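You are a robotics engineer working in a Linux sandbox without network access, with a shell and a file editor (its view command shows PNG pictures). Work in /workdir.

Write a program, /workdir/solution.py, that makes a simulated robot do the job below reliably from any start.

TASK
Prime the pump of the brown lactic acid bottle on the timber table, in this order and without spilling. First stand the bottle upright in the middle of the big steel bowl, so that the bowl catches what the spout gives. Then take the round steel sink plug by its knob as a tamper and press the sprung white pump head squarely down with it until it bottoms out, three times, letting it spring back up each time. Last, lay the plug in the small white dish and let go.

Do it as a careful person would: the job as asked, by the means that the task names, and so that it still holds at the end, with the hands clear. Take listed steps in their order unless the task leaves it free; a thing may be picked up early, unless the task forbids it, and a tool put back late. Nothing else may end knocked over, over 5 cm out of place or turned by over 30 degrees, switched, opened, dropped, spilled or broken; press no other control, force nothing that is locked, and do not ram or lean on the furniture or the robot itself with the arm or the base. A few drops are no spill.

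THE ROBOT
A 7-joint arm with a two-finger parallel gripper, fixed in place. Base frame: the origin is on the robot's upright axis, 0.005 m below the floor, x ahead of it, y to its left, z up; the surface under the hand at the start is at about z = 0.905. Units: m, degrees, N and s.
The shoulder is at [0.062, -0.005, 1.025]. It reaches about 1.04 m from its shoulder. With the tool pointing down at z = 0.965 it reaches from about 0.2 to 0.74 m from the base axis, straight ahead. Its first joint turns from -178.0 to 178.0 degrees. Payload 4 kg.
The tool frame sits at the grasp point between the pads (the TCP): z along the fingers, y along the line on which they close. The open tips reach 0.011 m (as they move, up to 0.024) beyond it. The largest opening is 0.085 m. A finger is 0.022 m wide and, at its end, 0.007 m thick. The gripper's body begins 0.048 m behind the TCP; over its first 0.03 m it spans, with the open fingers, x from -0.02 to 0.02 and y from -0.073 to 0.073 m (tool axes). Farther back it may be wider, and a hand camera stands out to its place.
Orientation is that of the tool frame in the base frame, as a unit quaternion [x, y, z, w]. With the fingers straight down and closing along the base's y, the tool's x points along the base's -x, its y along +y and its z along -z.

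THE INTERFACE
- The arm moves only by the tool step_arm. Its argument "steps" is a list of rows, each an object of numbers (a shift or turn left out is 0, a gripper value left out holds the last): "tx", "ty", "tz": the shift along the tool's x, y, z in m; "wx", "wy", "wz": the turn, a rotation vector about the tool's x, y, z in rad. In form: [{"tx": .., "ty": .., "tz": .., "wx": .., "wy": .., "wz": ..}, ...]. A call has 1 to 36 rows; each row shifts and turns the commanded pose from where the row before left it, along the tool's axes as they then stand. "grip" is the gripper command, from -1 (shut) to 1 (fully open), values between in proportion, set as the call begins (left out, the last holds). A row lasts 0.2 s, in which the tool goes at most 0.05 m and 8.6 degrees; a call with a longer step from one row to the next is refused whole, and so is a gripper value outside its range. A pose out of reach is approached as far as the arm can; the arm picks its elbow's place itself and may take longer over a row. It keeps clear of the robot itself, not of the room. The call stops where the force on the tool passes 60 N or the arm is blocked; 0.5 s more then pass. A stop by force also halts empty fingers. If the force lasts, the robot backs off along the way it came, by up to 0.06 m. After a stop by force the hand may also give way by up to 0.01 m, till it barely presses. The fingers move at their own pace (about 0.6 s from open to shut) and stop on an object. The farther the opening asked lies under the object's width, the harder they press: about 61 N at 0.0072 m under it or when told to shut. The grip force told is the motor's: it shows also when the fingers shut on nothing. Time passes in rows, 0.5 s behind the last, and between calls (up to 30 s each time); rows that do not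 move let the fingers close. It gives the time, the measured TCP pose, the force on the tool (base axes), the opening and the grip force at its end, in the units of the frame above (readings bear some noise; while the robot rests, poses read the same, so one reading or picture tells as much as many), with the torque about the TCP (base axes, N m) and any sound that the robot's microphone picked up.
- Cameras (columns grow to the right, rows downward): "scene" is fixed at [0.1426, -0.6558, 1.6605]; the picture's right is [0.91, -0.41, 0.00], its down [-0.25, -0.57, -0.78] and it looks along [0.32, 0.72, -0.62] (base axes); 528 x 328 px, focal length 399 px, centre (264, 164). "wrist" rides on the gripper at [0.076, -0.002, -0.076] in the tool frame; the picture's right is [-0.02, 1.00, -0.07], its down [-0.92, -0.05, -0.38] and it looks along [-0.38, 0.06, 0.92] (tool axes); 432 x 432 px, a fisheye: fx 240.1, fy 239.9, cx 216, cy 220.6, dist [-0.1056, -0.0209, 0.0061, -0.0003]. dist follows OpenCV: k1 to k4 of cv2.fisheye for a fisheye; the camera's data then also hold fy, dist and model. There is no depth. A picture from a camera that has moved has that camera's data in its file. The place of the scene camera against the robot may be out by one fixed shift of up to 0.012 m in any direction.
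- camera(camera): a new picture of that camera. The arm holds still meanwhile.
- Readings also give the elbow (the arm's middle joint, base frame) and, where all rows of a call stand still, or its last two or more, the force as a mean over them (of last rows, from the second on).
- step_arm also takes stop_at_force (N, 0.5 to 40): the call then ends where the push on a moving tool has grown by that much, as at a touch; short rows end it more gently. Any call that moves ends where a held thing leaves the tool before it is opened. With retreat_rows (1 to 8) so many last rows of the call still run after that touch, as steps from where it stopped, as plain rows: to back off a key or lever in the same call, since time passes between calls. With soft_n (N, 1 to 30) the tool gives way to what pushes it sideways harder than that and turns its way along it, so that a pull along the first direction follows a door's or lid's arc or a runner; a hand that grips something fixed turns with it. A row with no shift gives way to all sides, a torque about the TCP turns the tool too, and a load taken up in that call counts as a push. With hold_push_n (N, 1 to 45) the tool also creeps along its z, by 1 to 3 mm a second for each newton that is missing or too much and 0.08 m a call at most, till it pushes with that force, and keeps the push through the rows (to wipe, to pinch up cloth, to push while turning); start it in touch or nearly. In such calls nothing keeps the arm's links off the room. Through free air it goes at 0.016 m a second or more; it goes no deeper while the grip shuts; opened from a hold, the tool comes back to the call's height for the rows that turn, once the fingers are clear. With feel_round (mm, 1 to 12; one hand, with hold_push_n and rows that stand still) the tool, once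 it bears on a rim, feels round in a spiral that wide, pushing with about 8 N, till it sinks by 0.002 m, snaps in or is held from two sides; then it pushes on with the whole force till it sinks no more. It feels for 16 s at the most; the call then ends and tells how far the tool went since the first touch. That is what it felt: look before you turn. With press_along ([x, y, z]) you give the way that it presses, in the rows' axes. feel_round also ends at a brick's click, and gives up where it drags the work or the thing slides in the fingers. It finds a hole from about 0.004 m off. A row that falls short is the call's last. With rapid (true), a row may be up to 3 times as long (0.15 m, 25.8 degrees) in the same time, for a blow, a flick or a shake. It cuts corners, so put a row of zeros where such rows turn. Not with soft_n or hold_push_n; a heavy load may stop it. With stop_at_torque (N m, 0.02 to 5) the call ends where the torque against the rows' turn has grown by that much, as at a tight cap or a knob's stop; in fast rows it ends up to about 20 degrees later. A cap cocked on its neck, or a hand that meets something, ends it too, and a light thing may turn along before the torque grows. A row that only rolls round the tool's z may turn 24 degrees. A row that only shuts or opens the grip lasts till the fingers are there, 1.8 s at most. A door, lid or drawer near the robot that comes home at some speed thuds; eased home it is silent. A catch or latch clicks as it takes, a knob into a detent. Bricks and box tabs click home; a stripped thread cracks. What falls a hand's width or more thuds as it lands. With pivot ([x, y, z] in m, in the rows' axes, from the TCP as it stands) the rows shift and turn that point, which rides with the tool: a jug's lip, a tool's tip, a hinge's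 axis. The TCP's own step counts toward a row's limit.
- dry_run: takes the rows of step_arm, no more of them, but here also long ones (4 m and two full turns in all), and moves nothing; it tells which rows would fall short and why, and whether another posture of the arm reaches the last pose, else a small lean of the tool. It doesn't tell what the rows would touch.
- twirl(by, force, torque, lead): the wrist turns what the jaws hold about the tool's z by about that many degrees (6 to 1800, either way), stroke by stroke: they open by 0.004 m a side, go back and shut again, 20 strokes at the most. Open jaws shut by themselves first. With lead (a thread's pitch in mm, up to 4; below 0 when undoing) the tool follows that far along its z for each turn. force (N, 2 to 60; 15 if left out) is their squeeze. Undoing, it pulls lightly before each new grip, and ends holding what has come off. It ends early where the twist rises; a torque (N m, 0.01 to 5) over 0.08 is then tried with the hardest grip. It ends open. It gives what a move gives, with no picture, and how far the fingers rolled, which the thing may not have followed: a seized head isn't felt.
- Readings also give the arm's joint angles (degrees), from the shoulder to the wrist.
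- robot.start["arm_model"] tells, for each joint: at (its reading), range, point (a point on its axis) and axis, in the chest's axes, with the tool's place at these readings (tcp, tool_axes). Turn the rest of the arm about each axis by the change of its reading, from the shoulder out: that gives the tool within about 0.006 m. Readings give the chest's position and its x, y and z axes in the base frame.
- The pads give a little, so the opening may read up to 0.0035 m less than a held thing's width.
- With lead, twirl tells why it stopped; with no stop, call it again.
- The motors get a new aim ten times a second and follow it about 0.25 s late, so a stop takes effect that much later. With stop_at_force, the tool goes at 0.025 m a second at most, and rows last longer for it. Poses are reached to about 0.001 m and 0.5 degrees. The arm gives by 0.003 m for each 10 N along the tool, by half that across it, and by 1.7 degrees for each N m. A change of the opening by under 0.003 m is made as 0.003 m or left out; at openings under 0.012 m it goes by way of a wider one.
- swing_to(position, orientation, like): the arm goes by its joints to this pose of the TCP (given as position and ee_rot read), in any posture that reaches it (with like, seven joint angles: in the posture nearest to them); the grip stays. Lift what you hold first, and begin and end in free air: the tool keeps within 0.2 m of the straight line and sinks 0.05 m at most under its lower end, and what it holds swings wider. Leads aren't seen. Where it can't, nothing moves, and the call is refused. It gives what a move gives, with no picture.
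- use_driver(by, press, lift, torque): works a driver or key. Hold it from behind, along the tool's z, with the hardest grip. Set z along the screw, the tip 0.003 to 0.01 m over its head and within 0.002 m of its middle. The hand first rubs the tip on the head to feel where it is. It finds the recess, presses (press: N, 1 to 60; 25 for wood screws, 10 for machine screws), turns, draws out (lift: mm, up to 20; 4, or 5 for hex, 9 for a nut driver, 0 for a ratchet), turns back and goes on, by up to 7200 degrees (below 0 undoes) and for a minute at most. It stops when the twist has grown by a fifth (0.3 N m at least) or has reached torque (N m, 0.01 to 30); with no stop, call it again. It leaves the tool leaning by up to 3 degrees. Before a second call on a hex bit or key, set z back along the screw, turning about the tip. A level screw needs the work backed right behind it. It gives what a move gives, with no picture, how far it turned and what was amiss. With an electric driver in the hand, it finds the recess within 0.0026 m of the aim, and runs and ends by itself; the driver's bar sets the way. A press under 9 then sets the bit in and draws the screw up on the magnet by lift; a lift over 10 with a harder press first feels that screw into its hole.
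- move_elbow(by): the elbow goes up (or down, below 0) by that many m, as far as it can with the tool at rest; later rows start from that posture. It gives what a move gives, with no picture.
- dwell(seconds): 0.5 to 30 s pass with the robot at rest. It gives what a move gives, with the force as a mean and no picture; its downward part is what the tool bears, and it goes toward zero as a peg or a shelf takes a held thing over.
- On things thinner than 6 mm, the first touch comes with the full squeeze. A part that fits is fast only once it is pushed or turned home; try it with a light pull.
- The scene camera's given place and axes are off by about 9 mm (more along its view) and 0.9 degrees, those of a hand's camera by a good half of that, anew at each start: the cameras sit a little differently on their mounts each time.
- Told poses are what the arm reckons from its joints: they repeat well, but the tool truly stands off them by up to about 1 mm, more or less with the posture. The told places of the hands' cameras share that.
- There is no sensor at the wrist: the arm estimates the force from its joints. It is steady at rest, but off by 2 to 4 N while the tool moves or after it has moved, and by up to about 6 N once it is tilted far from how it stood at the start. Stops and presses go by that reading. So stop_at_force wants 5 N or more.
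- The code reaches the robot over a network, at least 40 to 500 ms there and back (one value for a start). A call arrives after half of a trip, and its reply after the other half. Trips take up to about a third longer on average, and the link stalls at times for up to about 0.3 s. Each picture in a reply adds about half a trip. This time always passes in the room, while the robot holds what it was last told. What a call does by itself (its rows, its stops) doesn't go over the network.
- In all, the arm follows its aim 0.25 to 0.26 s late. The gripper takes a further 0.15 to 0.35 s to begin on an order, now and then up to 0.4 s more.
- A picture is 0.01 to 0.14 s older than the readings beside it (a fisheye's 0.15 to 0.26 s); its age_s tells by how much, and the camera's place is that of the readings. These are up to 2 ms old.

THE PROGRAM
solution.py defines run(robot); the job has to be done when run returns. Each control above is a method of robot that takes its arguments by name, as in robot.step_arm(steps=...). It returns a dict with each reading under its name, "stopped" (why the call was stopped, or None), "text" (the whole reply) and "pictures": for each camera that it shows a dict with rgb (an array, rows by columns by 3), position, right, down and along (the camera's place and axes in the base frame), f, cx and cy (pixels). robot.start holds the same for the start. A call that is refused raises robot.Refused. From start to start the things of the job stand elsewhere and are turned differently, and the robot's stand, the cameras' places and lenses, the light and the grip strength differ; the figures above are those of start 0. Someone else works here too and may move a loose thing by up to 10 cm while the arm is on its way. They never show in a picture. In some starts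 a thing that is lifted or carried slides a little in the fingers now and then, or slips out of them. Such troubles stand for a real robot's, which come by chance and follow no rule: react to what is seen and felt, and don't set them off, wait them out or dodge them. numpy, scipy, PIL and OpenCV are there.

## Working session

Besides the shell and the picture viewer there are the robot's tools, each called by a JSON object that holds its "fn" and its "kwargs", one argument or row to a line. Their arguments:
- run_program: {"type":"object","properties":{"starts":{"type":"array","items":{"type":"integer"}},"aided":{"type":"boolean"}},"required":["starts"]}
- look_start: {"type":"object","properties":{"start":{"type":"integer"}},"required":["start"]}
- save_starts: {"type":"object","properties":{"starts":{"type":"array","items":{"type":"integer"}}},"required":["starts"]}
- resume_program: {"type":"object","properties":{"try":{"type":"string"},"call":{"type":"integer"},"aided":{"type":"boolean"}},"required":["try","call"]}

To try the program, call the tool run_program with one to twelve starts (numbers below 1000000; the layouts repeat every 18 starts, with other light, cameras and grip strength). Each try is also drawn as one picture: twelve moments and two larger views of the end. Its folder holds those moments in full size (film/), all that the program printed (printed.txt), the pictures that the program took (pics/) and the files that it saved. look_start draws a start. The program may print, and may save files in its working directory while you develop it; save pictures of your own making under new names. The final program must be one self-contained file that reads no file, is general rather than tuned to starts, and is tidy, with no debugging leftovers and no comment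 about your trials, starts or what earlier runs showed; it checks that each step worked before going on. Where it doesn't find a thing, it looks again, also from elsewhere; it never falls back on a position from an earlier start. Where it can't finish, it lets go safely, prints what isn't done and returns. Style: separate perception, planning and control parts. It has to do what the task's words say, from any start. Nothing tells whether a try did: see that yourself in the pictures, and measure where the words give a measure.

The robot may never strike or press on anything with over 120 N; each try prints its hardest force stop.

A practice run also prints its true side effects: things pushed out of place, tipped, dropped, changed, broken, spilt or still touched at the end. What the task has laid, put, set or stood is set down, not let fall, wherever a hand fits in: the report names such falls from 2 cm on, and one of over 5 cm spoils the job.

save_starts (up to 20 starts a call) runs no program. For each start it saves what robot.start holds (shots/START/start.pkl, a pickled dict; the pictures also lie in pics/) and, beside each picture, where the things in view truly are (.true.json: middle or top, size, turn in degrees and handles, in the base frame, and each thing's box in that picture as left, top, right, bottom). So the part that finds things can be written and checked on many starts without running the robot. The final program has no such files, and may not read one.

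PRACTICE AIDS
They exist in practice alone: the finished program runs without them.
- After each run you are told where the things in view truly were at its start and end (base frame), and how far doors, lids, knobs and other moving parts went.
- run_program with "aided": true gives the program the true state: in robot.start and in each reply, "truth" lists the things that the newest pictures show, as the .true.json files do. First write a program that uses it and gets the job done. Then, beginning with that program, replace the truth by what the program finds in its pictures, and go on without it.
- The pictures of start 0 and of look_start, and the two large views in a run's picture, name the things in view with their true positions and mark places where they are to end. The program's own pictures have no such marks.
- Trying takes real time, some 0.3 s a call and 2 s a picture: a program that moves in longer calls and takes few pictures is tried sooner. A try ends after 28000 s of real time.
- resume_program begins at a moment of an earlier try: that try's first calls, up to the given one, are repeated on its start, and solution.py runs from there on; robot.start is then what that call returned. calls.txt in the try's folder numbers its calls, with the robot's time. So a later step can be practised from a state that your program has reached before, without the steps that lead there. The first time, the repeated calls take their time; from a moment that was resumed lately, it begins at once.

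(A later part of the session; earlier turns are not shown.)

{"fn": "run_program", "kwargs": {
  "starts": [36,37,41]
}}

```text
start 36: the program ran to its end; ended at 254 s after 151 calls; force stops 0; side effects: none; picture: runs/008_start36/film.png
truly, at the start (base frame, m): lactic acid bottle middle [0.442, -0.272, 0.964], turned -95.0 degrees; kitchen bowl top [0.613, -0.048, 0.909], turned -148.0 degrees; plug middle [0.323, 0.153, 0.918], turned 89.0 degrees; acid pump middle [0.427, -0.271, 1.05], slid to -0.0 (shut 0.0, open 0.013); weighing dish middle [0.61, 0.467, 0.917], turned -13.0 degrees; acid pump collar middle [0.442, -0.272, 0.971], turned -95.0 degrees; mixing bowl middle [0.613, -0.048, 0.95], turned -148.0 degrees
truly, at the end (base frame, m): lactic acid bottle middle [0.613, -0.048, 0.968], turned -95.0 degrees; plug middle [0.61, 0.468, 0.938], turned 89.0 degrees; acid pump middle [0.599, -0.047, 1.054], slid to -0.0 (shut 0.0, open 0.013); weighing dish middle [0.61, 0.468, 0.917], turned -12.0 degrees; acid pump collar middle [0.613, -0.048, 0.975], turned -95.0 degrees; mixing bowl middle [0.613, -0.048, 0.95], turned -148.0 degrees; calibration key middle [0.706, 0.198, 0.93], slid to -0.0 (shut 0.0, open 0.002); pH meter middle [0.688, 0.198, 0.917], turned -180.0 degrees; beer goblet middle [0.68, -0.38, 0.98], turned -150.0 degrees; rinse beaker middle [0.649, 0.302, 0.953], turned -119.0 degrees; coaster middle [0.68, -0.38, 0.906], turned -157.0 degrees
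truly, parts that move: acid pump slides from 0 (shut) to 13 (open) mm: -0 at the start, -0 to 13 on the way, -0 at the end; calibration key slides from 0 (shut) to 2 (open) mm: -0 at the start, -0 to -0 on the way, -0 at the end; pH meter switch slides from 0 (shut) to 8 (open) mm: 0 at the start, 0 to 0 on the way, 0 at the end; kitchen scale tare button slides from 0 (shut) to 2 (open) mm: -0 at the start, -0 to -0 on the way, -0 at the end
Done: the bottle stands in the bowl, its pump is primed and the plug is in the dish.

start 37: the program ran to its end; ended at 273 s after 186 calls; force stops 0; side effects: none; picture: runs/008_start37/film.png
truly, at the start (base frame, m): lactic acid bottle middle [0.543, -0.171, 0.955], turned -89.0 degrees; kitchen bowl top [0.734, 0.012, 0.9], turned -180.0 degrees; plug middle [0.401, 0.202, 0.909], turned -66.0 degrees; acid pump middle [0.528, -0.172, 1.041], slid to -0.0 (shut 0.0, open 0.013); weighing dish middle [0.434, 0.481, 0.908], turned 71.0 degrees; acid pump collar middle [0.543, -0.171, 0.962], turned -89.0 degrees
truly, at the end (base frame, m): lactic acid bottle middle [0.735, 0.012, 0.959], turned -79.0 degrees; plug middle [0.433, 0.482, 0.929], turned -28.0 degrees; acid pump middle [0.72, 0.009, 1.045], slid to -0.0 (shut 0.0, open 0.013); weighing dish middle [0.433, 0.482, 0.908], turned 71.0 degrees; acid pump collar middle [0.735, 0.012, 0.966], turned -79.0 degrees; mixing bowl middle [0.734, 0.012, 0.941], turned -180.0 degrees; beer goblet middle [0.823, -0.237, 0.97], turned -170.0 degrees; coaster middle [0.823, -0.237, 0.897], turned -177.0 degrees; calibration key middle [0.686, 0.335, 0.921], slid to -0.0 (shut 0.0, open 0.002); pH meter middle [0.671, 0.326, 0.908], turned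 -148.0 degrees; pH meter switch middle [0.707, 0.354, 0.922], slid to 0.0 (shut 0.0, open 0.008)
truly, parts that move: acid pump slides from 0 (shut) to 13 (open) mm: -0 at the start, -0 to 13 on the way, -0 at the end; calibration key slides from 0 (shut) to 2 (open) mm: -0 at the start, -0 to -0 on the way, -0 at the end; pH meter switch slides from 0 (shut) to 8 (open) mm: 0 at the start, 0 to 0 on the way, 0 at the end; kitchen scale tare button slides from 0 (shut) to 2 (open) mm: -0 at the start, -0 to -0 on the way, -0 at the end
Trying again: the plug does not show where it was.
Done: the bottle stands in the bowl, its pump is primed and the plug is in the dish.

start 41: the program ran to its end; ended at 267 s after 167 calls; force stops 0; side effects: none; picture: runs/008_start41/film.png
truly, at the start (base frame, m): lactic acid bottle middle [0.472, -0.096, 0.966], turned -87.0 degrees; kitchen bowl top [0.437, 0.062, 0.911], turned -73.0 degrees; plug middle [0.5, 0.283, 0.92], turned -65.0 degrees; acid pump middle [0.457, -0.096, 1.052], slid to -0.0 (shut 0.0, open 0.013); weighing dish middle [0.406, 0.602, 0.919], turned -176.0 degrees; mixing bowl middle [0.437, 0.062, 0.952], turned -73.0 degrees; acid pump collar middle [0.472, -0.096, 0.973], turned -87.0 degrees
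truly, at the end (base frame, m): lactic acid bottle middle [0.439, 0.061, 0.97], turned -76.0 degrees; plug middle [0.407, 0.602, 0.94], turned -93.0 degrees; acid pump middle [0.424, 0.057, 1.056], slid to -0.0 (shut 0.0, open 0.013); weighing dish middle [0.407, 0.602, 0.919], turned -177.0 degrees; acid pump collar middle [0.439, 0.061, 0.977], turned -76.0 degrees; mixing bowl middle [0.437, 0.062, 0.952], turned -73.0 degrees
truly, parts that move: acid pump slides from 0 (shut) to 13 (open) mm: -0 at the start, -0 to 13 on the way, -0 at the end; calibration key slides from 0 (shut) to 2 (open) mm: -0 at the start, -0 to -0 on the way, -0 at the end; pH meter switch slides from 0 (shut) to 8 (open) mm: 0 at the start, 0 to 0 on the way, 0 at the end; kitchen scale tare button slides from 0 (shut) to 2 (open) mm: -0 at the start, -0 to -0 on the way, -0 at the end
Done: the bottle stands in the bowl, its pump is primed and the plug is in the dish.
```

View /workdir/runs/008_start36/film.png

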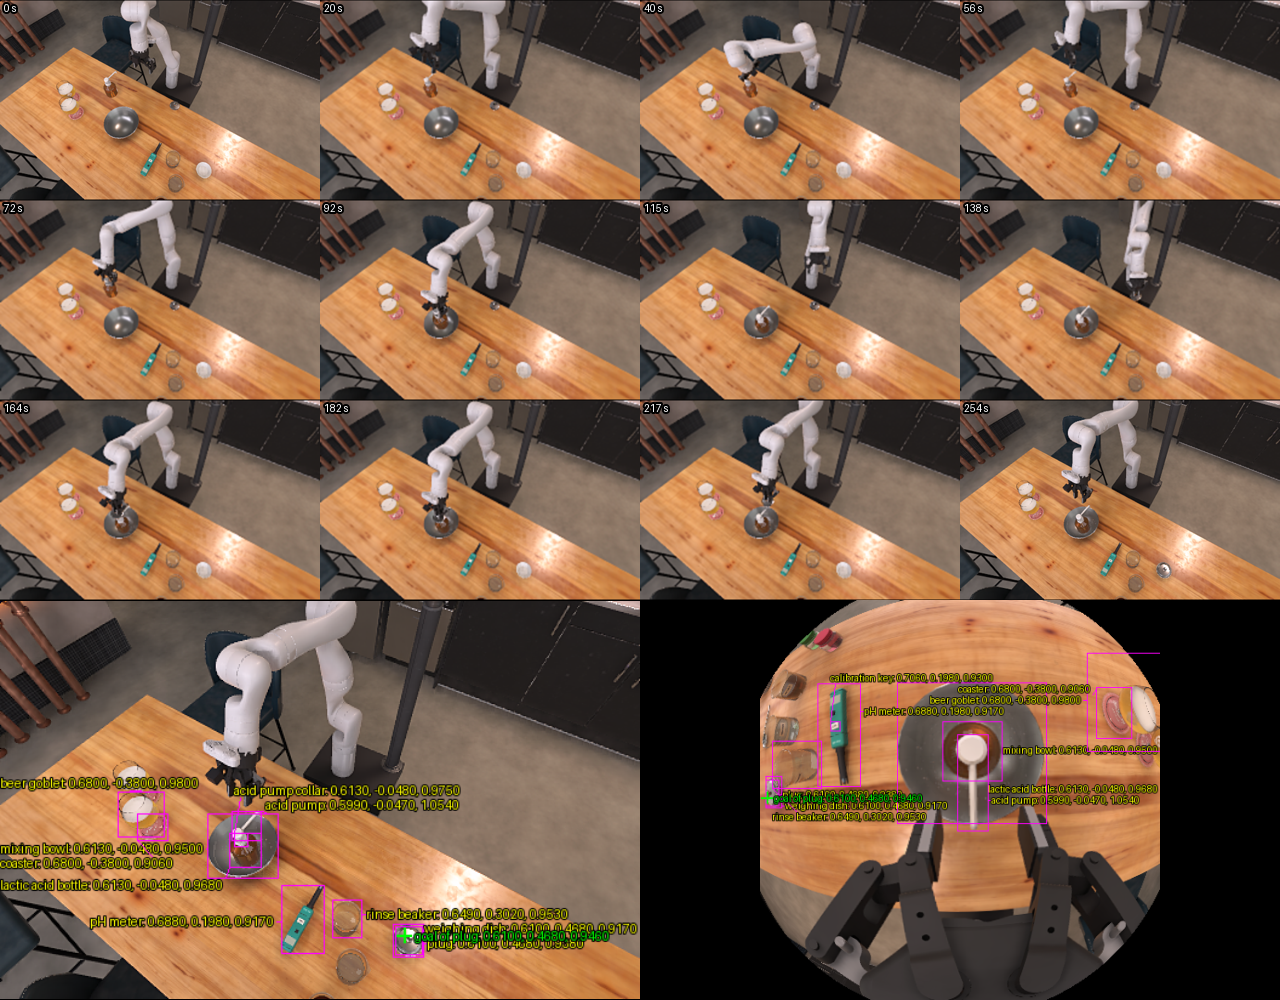

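```bash
cd /workdir; cut -c1-230 runs/008_start36/out.txt | grep -v '^dry' | sed -n 20,200p
```

```text
PIC 8 measure_scene/look 
step_ measure_scene t44.6 [0.444, -0.276, 1.1154] q[0.88, -0.283, 0.363, 0.118] F[-0.54, -2.84, 0.39] o0.0852 g0.1 J[38, -16, 59, 117, 42, 32, -39]  
PIC 9 measure_scene/look 
step_ stand_bottle/pick/locate/travel/rise t47.2 [0.4442, -0.2759, 1.1247] q[0.88, -0.283, 0.363, 0.118] F[-1.42, -2.92, 0.32] o0.0852 g0.1 J[38, -17, 58, 116, 42, 34, -38]  
step_ stand_bottle/pick/locate/travel/go t49.9 [0.3983, -0.2439, 1.185] q[0.937, -0.303, 0.167, 0.054] F[-1.61, -3.28, 1.34] o0.0852 g0.1 J[58, -15, 74, 86, 21, 78, -18]  
PIC 10 stand_bottle/pick/locate/look bottle[0.4422, -0.2724, 0.9045] bowl[0.6144, -0.0483, 0.9045] plug[0.3244, 0.1536, 0.9045] dish[0.6119, 0.4671, 0.9045]
swing stand_bottle/pick/swing t55.7 [0.3981, -0.2448, 1.1849] q[0.937, -0.303, 0.167, 0.054] F[0.2, -3.5, 2.3] o0.0852 g0.1 J[-29, -1, 7, 85, 0, 75, 0]  
step_ stand_bottle/pick/swing t57.0 [0.398, -0.2447, 1.185] q[0.937, -0.303, 0.167, 0.054] F[0.29, -3.46, 2.28] o0.0852 g0.0 J[-29, -1, 7, 85, 0, 75, 0]  
step_ stand_bottle/pick t58.9 [0.3976, -0.2437, 1.1851] q[0.937, -0.303, 0.164, 0.051] F[0.24, -3.36, 3.27] o0.07 g0.0 J[-29, 0, 8, 85, 0, 76, 0]  
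step_ stand_bottle/pick/travel/go t61.7 [0.4385, -0.2709, 1.124] q[0.984, -0.047, 0.173, 0.005] F[0.32, -3.19, 1.36] o0.07 g0.0 J[-36, 9, 10, 86, -15, 71, 43]  
step_ stand_bottle/pick/go t63.6 [0.4384, -0.2717, 1.1226] q[0.984, -0.046, 0.17, 0.007] F[-0.74, -3.11, 1.29] o0.07 g0.0 J[-36, 9, 10, 86, -15, 71, 43]  
PIC 11 stand_bottle/pick/recheck/look bottle[0.4426, -0.2722, 0.9045] bowl[0.6144, -0.0483, 0.9045] plug[0.3244, 0.1536, 0.9045] dish[0.6119, 0.4671, 0.9045]
step_ stand_bottle/pick/creep t66.8 [0.439, -0.2714, 1.0818] q[0.983, -0.046, 0.175, 0.008] F[-2.03, -2.14, 1.74] o0.07 g0.1 J[-36, 10, 10, 93, -16, 63, 46]  
PIC 12 stand_bottle/pick/recheck/look bottle[0.4425, -0.2725, 0.9045] bowl[0.6144, -0.0483, 0.9045] plug[0.3244, 0.1536, 0.9045] dish[0.6119, 0.4671, 0.9045]
step_ stand_bottle/pick/creep t69.3 [0.4392, -0.2718, 1.0572] q[0.983, -0.046, 0.175, 0.008] F[-1.12, -3.81, 2.28] o0.07 g0.0 J[-36, 10, 10, 96, -17, 59, 47]  
PIC 13 stand_bottle/pick/recheck/look bottle[0.4425, -0.2724, 0.9045] bowl[0.6144, -0.0483, 0.9045] plug[0.3244, 0.1536, 0.9045] dish[0.6119, 0.4671, 0.9045]
step_ stand_bottle/pick/creep t71.7 [0.4379, -0.271, 1.0327] q[0.984, -0.043, 0.173, 0.009] F[-0.53, -2.85, 2.25] o0.07 g0.0 J[-36, 11, 9, 100, -18, 55, 49]  
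PIC 14 stand_bottle/pick/recheck/look bottle[0.4424, -0.2725, 0.9045] bowl[0.6144, -0.0483, 0.9045] plug[0.3244, 0.1536, 0.9045] dish[0.6119, 0.4671, 0.9045]
step_ stand_bottle/pick t74.4 [0.4379, -0.2713, 1.0331] q[0.984, -0.043, 0.173, 0.009] F[0.72, -4.22, 2.35] o0.0356 g86.0 J[-36, 11, 9, 100, -18, 55, 49]  
step_ stand_bottle/pick/go t76.5 [0.4381, -0.2714, 1.0624] q[0.984, -0.043, 0.173, 0.009] F[-1.03, -1.99, -3.92] o0.0356 g85.9 J[-36, 10, 10, 96, -17, 60, 47]  
PIC 15 stand_bottle/pick/look bottle[0.4422, -0.2723, 0.9045] bowl[0.6144, -0.0483, 0.9045] plug[0.3244, 0.1536, 0.9045] dish[0.6119, 0.4671, 0.9045] load[-39.7, 0.0, 122.3] slide 0.0
step_ stand_bottle/set_down_in/locate/travel/rise t79.8 [0.4384, -0.2713, 1.2] q[0.984, -0.043, 0.173, 0.009] F[-0.76, -3.01, -4.86] o0.0356 g85.4 J[-35, 9, 11, 72, -14, 84, 40]  
step_ stand_bottle/set_down_in/locate/travel/go t83.9 [0.5247, -0.0403, 1.1997] q[0.984, -0.043, 0.174, 0.008] F[0.03, -3.23, -4.24] o0.0356 g86.0 J[-8, 7, -4, 74, 1, 79, -1]  
PIC 16 stand_bottle/set_down_in/locate/look bottle[0.4422, -0.2723, 0.9045] bowl[0.6144, -0.0483, 0.9045] plug[0.3244, 0.1536, 0.9045] dish[0.6119, 0.4671, 0.9045] load[-40.3, -0.2, 123.7] slide 1.5
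step_ stand_bottle/set_down_in/go t86.8 [0.6097, -0.0477, 1.1626] q[0.984, -0.043, 0.173, 0.008] F[-1.64, -2.51, -2.88] o0.0356 g85.8 J[-7, 19, -4, 66, 2, 76, -1]  
step_ stand_bottle/set_down_in/creep t88.3 [0.6094, -0.047, 1.1531] q[0.984, -0.043, 0.173, 0.009] F[-0.23, -3.72, -1.96] o0.0356 g85.7 J[-7, 18, -4, 68, 2, 74, -1]  
PIC 17 stand_bottle/set_down_in/recheck/look bottle[0.4422, -0.2723, 0.9045] bowl[0.6141, -0.0478, 0.9045] plug[0.3244, 0.1536, 0.9045] dish[0.6119, 0.4671, 0.9045] load[-40.5, -0.2, 123.8] slide 1.6
step_ stand_bottle/set_down_in/creep t92.2 [0.6099, -0.0475, 1.0969] q[0.984, -0.043, 0.173, 0.008] F[-1.34, -1.41, -3.25] o0.0356 g85.8 J[-8, 19, -4, 78, 2, 64, -1]  
PIC 18 stand_bottle/set_down_in/recheck/look bottle[0.4422, -0.2723, 0.9045] bowl[0.614, -0.0481, 0.9045] plug[0.3244, 0.1536, 0.9045] dish[0.6119, 0.4671, 0.9045] load[-39.9, 0.1, 122.6] slide 0.3
step_ stand_bottle/set_down_in/creep t95.4 [0.6094, -0.0479, 1.0569] q[0.984, -0.043, 0.173, 0.008] F[-0.17, -3.47, -3.91] o0.0356 g85.9 J[-8, 20, -4, 84, 2, 57, -1]  
PIC 19 stand_bottle/set_down_in/recheck/look bottle[0.4422, -0.2723, 0.9045] bowl[0.6141, -0.0481, 0.9045] plug[0.3244, 0.1536, 0.9045] dish[0.6119, 0.4671, 0.9045] load[-39.7, 0.2, 122.3] slide -0.0
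step_ stand_bottle/set_down_in t97.1 [0.609, -0.0475, 1.0527] q[0.984, -0.043, 0.173, 0.008] F[-0.97, -2.39, -2.61] o0.0356 g85.8 J[-8, 20, -4, 84, 2, 56, -2]  
step_ stand_bottle/set_down_in t100.4 [0.6103, -0.0478, 1.0373] q[0.984, -0.043, 0.173, 0.008] F[-1.3, -2.9, 0.8] o0.0356 g85.7 J[-8, 20, -4, 86, 2, 53, -2] stopped in row 13: the force on the tool changed b 
step_ stand_bottle/set_down_in t102.0 [0.61, -0.048, 1.0372] q[0.984, -0.044, 0.173, 0.008] F[-1.0, -3.3, 0.3] o0.0356 g86.2 J[-8, 20, -4, 87, 2, 53, -1] stopped in row 5: the force on the tool changed by 
step_ stand_bottle/set_down_in/let_go t104.0 [0.61, -0.048, 1.0372] q[0.984, -0.044, 0.173, 0.008] F[-0.96, -2.94, 1.86] o0.07 g0.0 J[-8, 20, -4, 87, 2, 53, -2]  
step_ stand_bottle/set_down_in/let_go t106.3 [0.6092, -0.0478, 1.0975] q[0.984, -0.044, 0.173, 0.008] F[-0.95, -3.16, 0.36] o0.07 g0.2 J[-8, 19, -4, 78, 2, 64, -1]  
step_ stand_bottle/inspect_bottle/locate/travel/rise t108.4 [0.6097, -0.048, 1.1246] q[0.984, -0.044, 0.173, 0.008] F[-1.72, -2.35, 1.81] o0.07 g0.1 J[-7, 18, -3, 73, 2, 68, -1]  
step_ stand_bottle/inspect_bottle/locate/travel/go t110.7 [0.5631, -0.047, 1.184] q[0.984, -0.044, 0.173, 0.008] F[-0.68, -3.31, 0.91] o0.07 g0.0 J[-8, 12, -3, 71, 1, 77, 0]  
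PIC 20 stand_bottle/inspect_bottle/locate/look bottle[0.6147, -0.0484, 0.9085] bowl[0.614, -0.0483, 0.9045] plug[0.3244, 0.1536, 0.9045] dish[0.6119, 0.4671, 0.9045]
step_ prime_pump/pick/locate/travel/go t114.6 [0.2816, 0.1256, 1.1848] q[0.951, 0.255, 0.169, -0.045] F[0.16, -1.57, 2.84] o0.07 g0.2 J[2, -23, -12, 101, -10, 82, 16]  
PIC 21 prime_pump/pick/locate/look bottle[0.6144, -0.0486, 0.9085] bowl[0.6142, -0.0482, 0.9045] plug[0.3244, 0.1536, 0.9045] dish[0.6119, 0.4671, 0.9045]
step_ prime_pump/pick t116.8 [0.2817, 0.1255, 1.1848] q[0.951, 0.255, 0.169, -0.045] F[0.2, -1.37, 2.37] o0.0452 g0.3 J[2, -23, -12, 101, -10, 82, 16]  
step_ prime_pump/pick/travel/go t119.2 [0.3208, 0.1521, 1.1249] q[0.95, 0.259, 0.168, -0.046] F[-1.35, -0.89, 1.65] o0.0452 g0.1 J[1, -17, -18, 108, -10, 69, 13]  
step_ prime_pump/pick/go t121.5 [0.3208, 0.1522, 1.029] q[0.95, 0.259, 0.168, -0.046] F[-1.87, -2.47, 0.92] o0.0452 g0.0 J[2, -14, -21, 124, -10, 50, 13]  
PIC 22 prime_pump/pick/recheck/look bottle[0.6144, -0.0486, 0.9085] bowl[0.6142, -0.0482, 0.9045] plug[0.3245, 0.1537, 0.9045] dish[0.6119, 0.4671, 0.9045]
step_ prime_pump/pick/creep t124.7 [0.3201, 0.1515, 0.9892] q[0.95, 0.259, 0.167, -0.047] F[-0.95, -1.56, 3.84] o0.0452 g0.0 J[2, -11, -22, 130, -10, 40, 12]  
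PIC 23 prime_pump/pick/recheck/look bottle[0.6144, -0.0486, 0.9085] bowl[0.6142, -0.0482, 0.9045] plug[0.3236, 0.1533, 0.9045] dish[0.6119, 0.4671, 0.9045]
step_ prime_pump/pick/creep t127.4 [0.3198, 0.1515, 0.9644] q[0.95, 0.259, 0.168, -0.046] F[-0.77, -1.24, 1.47] o0.0452 g0.1 J[2, -8, -24, 134, -9, 34, 11]  
PIC 24 prime_pump/pick/recheck/look bottle[0.6144, -0.0486, 0.9085] bowl[0.6142, -0.0482, 0.9045] plug[0.3235, 0.1532, 0.9045] dish[0.6119, 0.4671, 0.9045]
step_ prime_pump/pick/creep t130.1 [0.3199, 0.1514, 0.9389] q[0.95, 0.259, 0.168, -0.046] F[-1.68, -4.88, 3.1] o0.0452 g0.0 J[2, -5, -25, 137, -7, 27, 8]  
PIC 25 prime_pump/pick/recheck/look bottle[0.6144, -0.0486, 0.9085] bowl[0.6142, -0.0482, 0.9045] plug[0.3236, 0.1529, 0.9045] dish[0.6119, 0.4671, 0.9045]
step_ prime_pump/pick t132.5 [0.3199, 0.1514, 0.9391] q[0.95, 0.259, 0.168, -0.046] F[-2.12, -5.23, 3.0] o0.0208 g85.6 J[2, -5, -25, 137, -6, 27, 8]  
step_ prime_pump/pick/go t134.6 [0.3197, 0.1515, 0.9688] q[0.95, 0.259, 0.168, -0.046] F[-2.0, -1.98, -0.64] o0.0208 g85.2 J[2, -9, -23, 133, -9, 35, 11]  
PIC 26 prime_pump/pick/look bottle[0.6144, -0.0486, 0.9085] bowl[0.6142, -0.0482, 0.9045] plug[0.3235, 0.1531, 0.9045] dish[0.6119, 0.4671, 0.9045] load[-8.1, 0.0, 33.8] slide -0.0
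step_ prime_pump/inspect_bottle/locate/travel/rise t137.5 [0.3196, 0.1511, 1.0552] q[0.95, 0.259, 0.168, -0.046] F[-0.73, -3.3, -0.86] o0.0208 g85.1 J[0, -16, -21, 120, -11, 55, 14]  
step_ prime_pump/inspect_bottle/locate/travel/rise t140.0 [0.3199, 0.1513, 1.1323] q[0.95, 0.259, 0.168, -0.046] F[-1.11, -0.74, -1.45] o0.0208 g85.9 J[0, -17, -18, 107, -10, 70, 13]  
step_ prime_pump/inspect_bottle/locate/travel/go t144.3 [0.5246, -0.041, 1.1309] q[0.983, -0.046, 0.175, 0.008] F[-1.27, -2.48, 2.16] o0.0208 g85.4 J[-11, 6, -7, 87, 1, 66, -1]  
PIC 27 prime_pump/inspect_bottle/locate/look bottle[0.6144, -0.0486, 0.9085] bowl[0.6142, -0.0482, 0.9045] plug[0.3235, 0.1531, 0.9045] dish[0.6119, 0.4671, 0.9045] load[-7.6, 0.2, 31.7] slide -2.2
step_ prime_pump/go t147.2 [0.6107, -0.0487, 1.1269] q[0.984, -0.046, 0.174, 0.008] F[-2.14, -2.38, 1.25] o0.0208 g86.5 J[-9, 19, -6, 72, 3, 69, -2]  
step_ prime_pump/go t149.2 [0.6107, -0.0477, 1.1093] q[0.984, -0.046, 0.174, 0.008] F[-1.77, -2.1, 2.58] o0.0208 g86.3 J[-9, 19, -6, 76, 3, 66, -2]  
step_ prime_pump t150.5 [0.6103, -0.0492, 1.104] q[0.984, -0.046, 0.174, 0.008] F[0.15, -2.79, 1.71] o0.0208 g85.8 J[-9, 19, -6, 77, 3, 65, -2]  
step_ prime_pump t151.8 [0.6104, -0.0474, 1.0991] q[0.984, -0.046, 0.174, 0.008] F[-1.26, -4.36, 0.8] o0.0208 g85.4 J[-9, 19, -6, 77, 3, 64, -2]  
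step_ prime_pump t153.1 [0.6106, -0.0483, 1.0958] q[0.984, -0.041, 0.175, 0.006] F[-0.08, -1.58, 4.13] o0.0208 g86.2 J[-10, 19, -6, 78, 2, 63, -2]  
step_ prime_pump t154.4 [0.6106, -0.0485, 1.093] q[0.984, -0.046, 0.173, 0.01] F[-1.09, -1.99, 6.16] o0.0208 g85.7 J[-9, 19, -6, 78, 3, 63, -2]  
step_ prime_pump t155.8 [0.6107, -0.0481, 1.0901] q[0.984, -0.046, 0.174, 0.01] F[-1.27, -1.68, 10.07] o0.0208 g86.1 J[-9, 19, -6, 79, 3, 62, -2]  
step_ prime_pump t157.1 [0.6107, -0.0485, 1.0876] q[0.984, -0.043, 0.175, 0.007] F[-0.38, -1.97, 12.02] o0.0208 g85.6 J[-10, 19, -6, 79, 2, 62, -2]  
step_ prime_pump t158.4 [0.6105, -0.0485, 1.0859] q[0.983, -0.042, 0.176, 0.007] F[0.1, -4.09, 12.75] o0.0208 g86.2 J[-10, 19, -6, 80, 2, 61, -2]  
step_ prime_pump t159.7 [0.6106, -0.0484, 1.0857] q[0.983, -0.046, 0.176, 0.008] F[-0.14, -1.8, 17.83] o0.0208 g85.2 J[-9, 19, -6, 80, 3, 61, -2]  
step_ prime_pump t162.4 [0.611, -0.0478, 1.109] q[0.985, -0.043, 0.169, 0.007] F[-0.61, -2.32, 0.92] o0.0208 g85.6 J[-9, 19, -6, 75, 2, 66, -2]  
step_ prime_pump/inspect_bottle/locate/travel/rise t164.3 [0.6106, -0.0479, 1.1314] q[0.985, -0.043, 0.169, 0.007] F[-2.08, -3.72, -0.81] o0.0208 g85.7 J[-9, 19, -6, 71, 2, 70, -2]  
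step_ prime_pump/inspect_bottle/locate/travel/go t167.1 [0.5244, -0.041, 1.1327] q[0.984, -0.047, 0.171, 0.007] F[-1.67, -3.17, 1.04] o0.0208 g86.0 J[-10, 7, -6, 87, 1, 67, -1]  
PIC 28 prime_pump/inspect_bottle/locate/look bottle[0.6141, -0.0487, 0.9085] bowl[0.6141, -0.0483, 0.9045] plug[0.3235, 0.1531, 0.9045] dish[0.6119, 0.4671, 0.9045] load[-7.6, 0.2, 31.7] slide -2.2
step_ prime_pump/go t169.9 [0.6106, -0.0477, 1.1275] q[0.983, -0.043, 0.176, 0.008] F[-0.62, -1.6, 0.53] o0.0208 g86.2 J[-9, 18, -6, 73, 2, 68, -2]  
step_ prime_pump/go t171.9 [0.6111, -0.0477, 1.1091] q[0.983, -0.043, 0.176, 0.008] F[-2.32, -3.71, 1.32] o0.0208 g85.8 J[-9, 19, -6, 76, 2, 65, -2]  
step_ prime_pump t173.2 [0.6107, -0.0477, 1.1033] q[0.984, -0.047, 0.172, 0.011] F[0.41, -3.04, 1.6] o0.0208 g85.5 J[-8, 19, -5, 76, 3, 65, -2]  
step_ prime_pump t174.5 [0.61, -0.0484, 1.0992] q[0.984, -0.043, 0.174, 0.004] F[-0.1, -1.33, 1.9] o0.0208 g86.1 J[-9, 19, -6, 77, 2, 64, -1]  
step_ prime_pump t175.8 [0.6111, -0.0478, 1.0955] q[0.984, -0.042, 0.173, 0.01] F[-2.04, -1.5, 3.7] o0.0208 g85.9 J[-9, 19, -5, 78, 3, 63, -2]  
step_ prime_pump t177.1 [0.6105, -0.0477, 1.0933] q[0.983, -0.047, 0.175, 0.008] F[1.43, -5.23, 6.53] o0.0208 g85.6 J[-9, 19, -5, 78, 2, 63, -2]  
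step_ prime_pump t178.5 [0.6105, -0.0478, 1.0903] q[0.983, -0.047, 0.176, 0.009] F[1.07, -3.66, 9.54] o0.0208 g86.3 J[-9, 19, -5, 79, 2, 62, -2]  
step_ prime_pump t179.8 [0.6106, -0.0477, 1.0871] q[0.984, -0.043, 0.175, 0.007] F[-2.57, -2.65, 11.18] o0.0208 g85.0 J[-9, 19, -5, 79, 2, 62, -2]  
step_ prime_pump t181.1 [0.6107, -0.0477, 1.0856] q[0.983, -0.043, 0.177, 0.008] F[-0.46, -4.27, 15.24] o0.0208 g85.5 J[-9, 19, -5, 80, 2, 61, -2]  
step_ prime_pump t182.4 [0.6109, -0.0477, 1.0855] q[0.984, -0.043, 0.174, 0.007] F[-2.38, -2.59, 17.55] o0.0208 g85.5 J[-9, 19, -5, 80, 2, 61, -2]  
step_ prime_pump t183.7 [0.611, -0.0476, 1.0855] q[0.983, -0.046, 0.176, 0.008] F[-3.01, -2.92, 22.76] o0.0208 g85.7 J[-9, 19, -5, 80, 3, 61, -2]  
step_ prime_pump t186.7 [0.6107, -0.0474, 1.109] q[0.984, -0.045, 0.172, 0.009] F[0.13, -3.13, -0.27] o0.0208 g85.3 J[-8, 19, -5, 75, 2, 66, -2]  
step_ prime_pump/inspect_bottle/locate/travel/rise t188.6 [0.6105, -0.0476, 1.1315] q[0.984, -0.045, 0.172, 0.009] F[-0.94, -2.15, 1.14] o0.0208 g85.6 J[-8, 19, -5, 72, 2, 70, -2]  
step_ prime_pump/inspect_bottle/locate/travel/go t191.3 [0.5245, -0.0404, 1.1319] q[0.984, -0.045, 0.172, 0.009] F[0.9, -4.22, 0.29] o0.0208 g86.2 J[-10, 7, -5, 87, 1, 67, -1]  
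PIC 29 prime_pump/inspect_bottle/locate/look bottle[0.6142, -0.0483, 0.9085] bowl[0.614, -0.0479, 0.9045] plug[0.3235, 0.1531, 0.9045] dish[0.6119, 0.4671, 0.9045] load[-7.6, 0.2, 31.7] slide -2.2
step_ prime_pump/go t194.2 [0.6105, -0.0477, 1.1273] q[0.984, -0.045, 0.173, 0.006] F[-0.25, -2.3, 1.29] o0.0208 g84.9 J[-10, 19, -7, 73, 3, 69, -2]  
step_ prime_pump/go t196.1 [0.6109, -0.0485, 1.1092] q[0.984, -0.045, 0.173, 0.006] F[-1.55, -3.41, 0.61] o0.0208 g85.6 J[-10, 19, -7, 76, 3, 66, -2]  
step_ prime_pump t197.4 [0.6106, -0.0484, 1.1046] q[0.983, -0.044, 0.176, 0.01] F[-1.03, -2.58, -0.71] o0.0208 g86.0 J[-10, 19, -7, 77, 3, 64, -2]  
step_ prime_pump t198.8 [0.6095, -0.048, 1.0994] q[0.984, -0.045, 0.17, 0.009] F[-0.18, -2.14, 1.32] o0.0208 g85.9 J[-10, 19, -7, 77, 3, 64, -2]  
step_ prime_pump t200.1 [0.6102, -0.0477, 1.0957] q[0.983, -0.045, 0.175, 0.006] F[-1.29, -3.98, 3.05] o0.0208 g85.8 J[-10, 19, -7, 78, 3, 63, -2]  
step_ prime_pump t201.4 [0.6104, -0.0478, 1.0932] q[0.984, -0.044, 0.175, 0.006] F[-2.29, -1.26, 5.57] o0.0208 g85.7 J[-10, 19, -7, 79, 3, 62, -2]  
step_ prime_pump t202.7 [0.6105, -0.0476, 1.0902] q[0.983, -0.044, 0.176, 0.008] F[-1.58, -0.8, 10.32] o0.0208 g85.7 J[-10, 19, -7, 79, 3, 62, -2]  
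step_ prime_pump t204.1 [0.6106, -0.0481, 1.0872] q[0.983, -0.044, 0.177, 0.008] F[-0.27, -0.03, 13.36] o0.0208 g85.6 J[-10, 19, -7, 80, 3, 61, -2]  
step_ prime_pump t205.4 [0.6108, -0.048, 1.0855] q[0.984, -0.047, 0.174, 0.009] F[-1.4, -1.06, 15.88] o0.0208 g86.3 J[-10, 19, -7, 80, 3, 61, -3]  
step_ prime_pump t206.7 [0.6107, -0.048, 1.0854] q[0.983, -0.044, 0.177, 0.009] F[-0.61, -1.96, 17.22] o0.0208 g85.8 J[-10, 19, -7, 80, 3, 61, -2]  
step_ prime_pump t208.0 [0.6106, -0.0481, 1.0854] q[0.983, -0.044, 0.178, 0.009] F[-1.12, -1.99, 20.59] o0.0208 g85.8 J[-10, 19, -7, 80, 3, 61, -2]  
step_ prime_pump t209.3 [0.6109, -0.0482, 1.0853] q[0.984, -0.044, 0.175, 0.009] F[-1.58, -1.77, 23.7] o0.0208 g86.1 J[-10, 19, -7, 80, 3, 61, -2]  
step_ prime_pump t212.5 [0.6108, -0.0477, 1.1091] q[0.984, -0.046, 0.174, 0.007] F[-1.46, -3.6, 0.34] o0.0208 g85.4 J[-10, 19, -7, 76, 3, 66, -2]  
step_ prime_pump/inspect_bottle/locate/travel/rise t214.4 [0.6103, -0.0486, 1.1319] q[0.984, -0.046, 0.174, 0.007] F[0.77, -2.5, 1.52] o0.0208 g85.9 J[-10, 19, -7, 72, 3, 70, -2]  
step_ prime_pump/inspect_bottle/locate/travel/go t217.1 [0.5244, -0.0408, 1.1323] q[0.984, -0.046, 0.174, 0.007] F[-0.13, -2.58, 0.43] o0.0208 g86.1 J[-11, 7, -7, 87, 1, 66, -1]  
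PIC 30 prime_pump/inspect_bottle/locate/look bottle[0.6139, -0.0487, 0.9085] bowl[0.6139, -0.0483, 0.9045] plug[0.3235, 0.1531, 0.9045] dish[0.6119, 0.4671, 0.9045] load[-7.6, 0.2, 31.7] slide -2.2
step_ lay_plug/set_down_in/locate/travel/go t223.3 [0.5421, 0.4092, 1.1297] q[0.924, 0.342, 0.162, -0.058] F[-1.9, -2.93, 0.42] o0.0208 g85.8 J[29, 33, -26, 52, 17, 78, -8]  
PIC 31 lay_plug/set_down_in/locate/look bottle[0.6141, -0.0486, 0.9085] bowl[0.6141, -0.0482, 0.9045] plug[0.3235, 0.1531, 0.9045] dish[0.6119, 0.4671, 0.9045] load[-7.6, 0.2, 31.7] slide -2.2
step_ lay_plug/set_down_in/go t226.3 [0.6072, 0.4653, 1.08] q[0.949, 0.261, 0.169, -0.046] F[-0.3, -3.09, 0.85] o0.0208 g85.9 J[37, 48, -20, 33, 20, 81, -16]  
step_ lay_plug/set_down_in/creep t230.3 [0.607, 0.4658, 1.0103] q[0.95, 0.258, 0.169, -0.045] F[1.01, -3.27, 2.2] o0.0208 g85.6 J[35, 47, -19, 47, 21, 68, -20]  
PIC 32 lay_plug/set_down_in/recheck/look bottle[0.6141, -0.0486, 0.9085] bowl[0.6141, -0.0482, 0.9045] plug[0.3235, 0.1531, 0.9045] dish[0.6115, 0.4673, 0.9045] load[-7.3, 0.5, 31.8] slide -2.2
step_ lay_plug/set_down_in/creep t233.3 [0.6071, 0.4648, 0.9728] q[0.951, 0.258, 0.164, -0.044] F[-0.61, -2.35, 1.59] o0.0208 g85.4 J[35, 48, -18, 52, 21, 63, -21]  
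PIC 33 lay_plug/set_down_in/recheck/look bottle[0.6141, -0.0486, 0.9085] bowl[0.6141, -0.0482, 0.9045] plug[0.3235, 0.1531, 0.9045] dish[0.6109, 0.4665, 0.9045] load[-7.3, 0.5, 31.8] slide -2.2
step_ lay_plug/set_down_in t235.0 [0.6071, 0.4649, 0.9704] q[0.95, 0.258, 0.169, -0.044] F[-0.69, -1.06, 1.24] o0.0208 g85.4 J[35, 48, -18, 53, 21, 62, -22]  
step_ lay_plug/set_down_in t237.8 [0.6072, 0.4657, 0.9592] q[0.95, 0.258, 0.169, -0.044] F[-0.3, -3.6, 2.9] o0.0208 g85.4 J[35, 48, -18, 54, 21, 60, -22] stopped in row 10: the force on the tool changed b 
step_ lay_plug/set_down_in t239.8 [0.6072, 0.4656, 0.9592] q[0.95, 0.258, 0.168, -0.046] F[-1.2, -2.2, 1.0] o0.0208 g85.6 J[35, 48, -18, 54, 21, 60, -22] stopped in row 7: the force on the tool changed by 
step_ lay_plug/set_down_in/let_go t241.8 [0.6072, 0.4656, 0.9593] q[0.95, 0.258, 0.168, -0.046] F[-1.43, -2.29, 0.53] o0.0452 g0.0 J[35, 48, -18, 54, 21, 60, -22]  
step_ lay_plug/set_down_in/let_go t244.1 [0.6071, 0.4651, 1.0191] q[0.95, 0.258, 0.168, -0.046] F[-1.22, -1.4, -0.62] o0.0452 g0.1 J[35, 47, -18, 46, 20, 70, -19]  
step_ lay_plug/go t246.0 [0.6068, 0.4648, 1.0535] q[0.95, 0.258, 0.168, -0.046] F[0.08, -3.6, 0.75] o0.0452 g0.0 J[36, 47, -18, 40, 19, 76, -18]  
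PIC 34 lay_plug/look bottle[0.6141, -0.0486, 0.9085] bowl[0.6141, -0.0482, 0.9045] plug[0.611, 0.4672, 0.9241] dish[0.6106, 0.4667, 0.9045]
step_ lay_plug/inspect_bottle/locate/travel/rise t248.8 [0.592, 0.452, 1.1245] q[0.95, 0.258, 0.168, -0.046] F[-2.79, -1.72, 0.89] o0.0452 g0.0 J[38, 45, -18, 29, 19, 87, -16]  
step_ lay_plug/inspect_bottle/locate/travel/go t253.2 [0.5632, -0.0475, 1.1856] q[0.984, -0.041, 0.171, 0.007] F[-2.74, -3.62, 0.35] o0.0452 g0.1 J[-10, 12, -6, 70, 1, 78, 0]  
PIC 35 lay_plug/inspect_bottle/locate/look bottle[0.6141, -0.0486, 0.9085] bowl[0.6141, -0.0482, 0.9045] plug[0.611, 0.4672, 0.9241] dish[0.6106, 0.4667, 0.9045]
```

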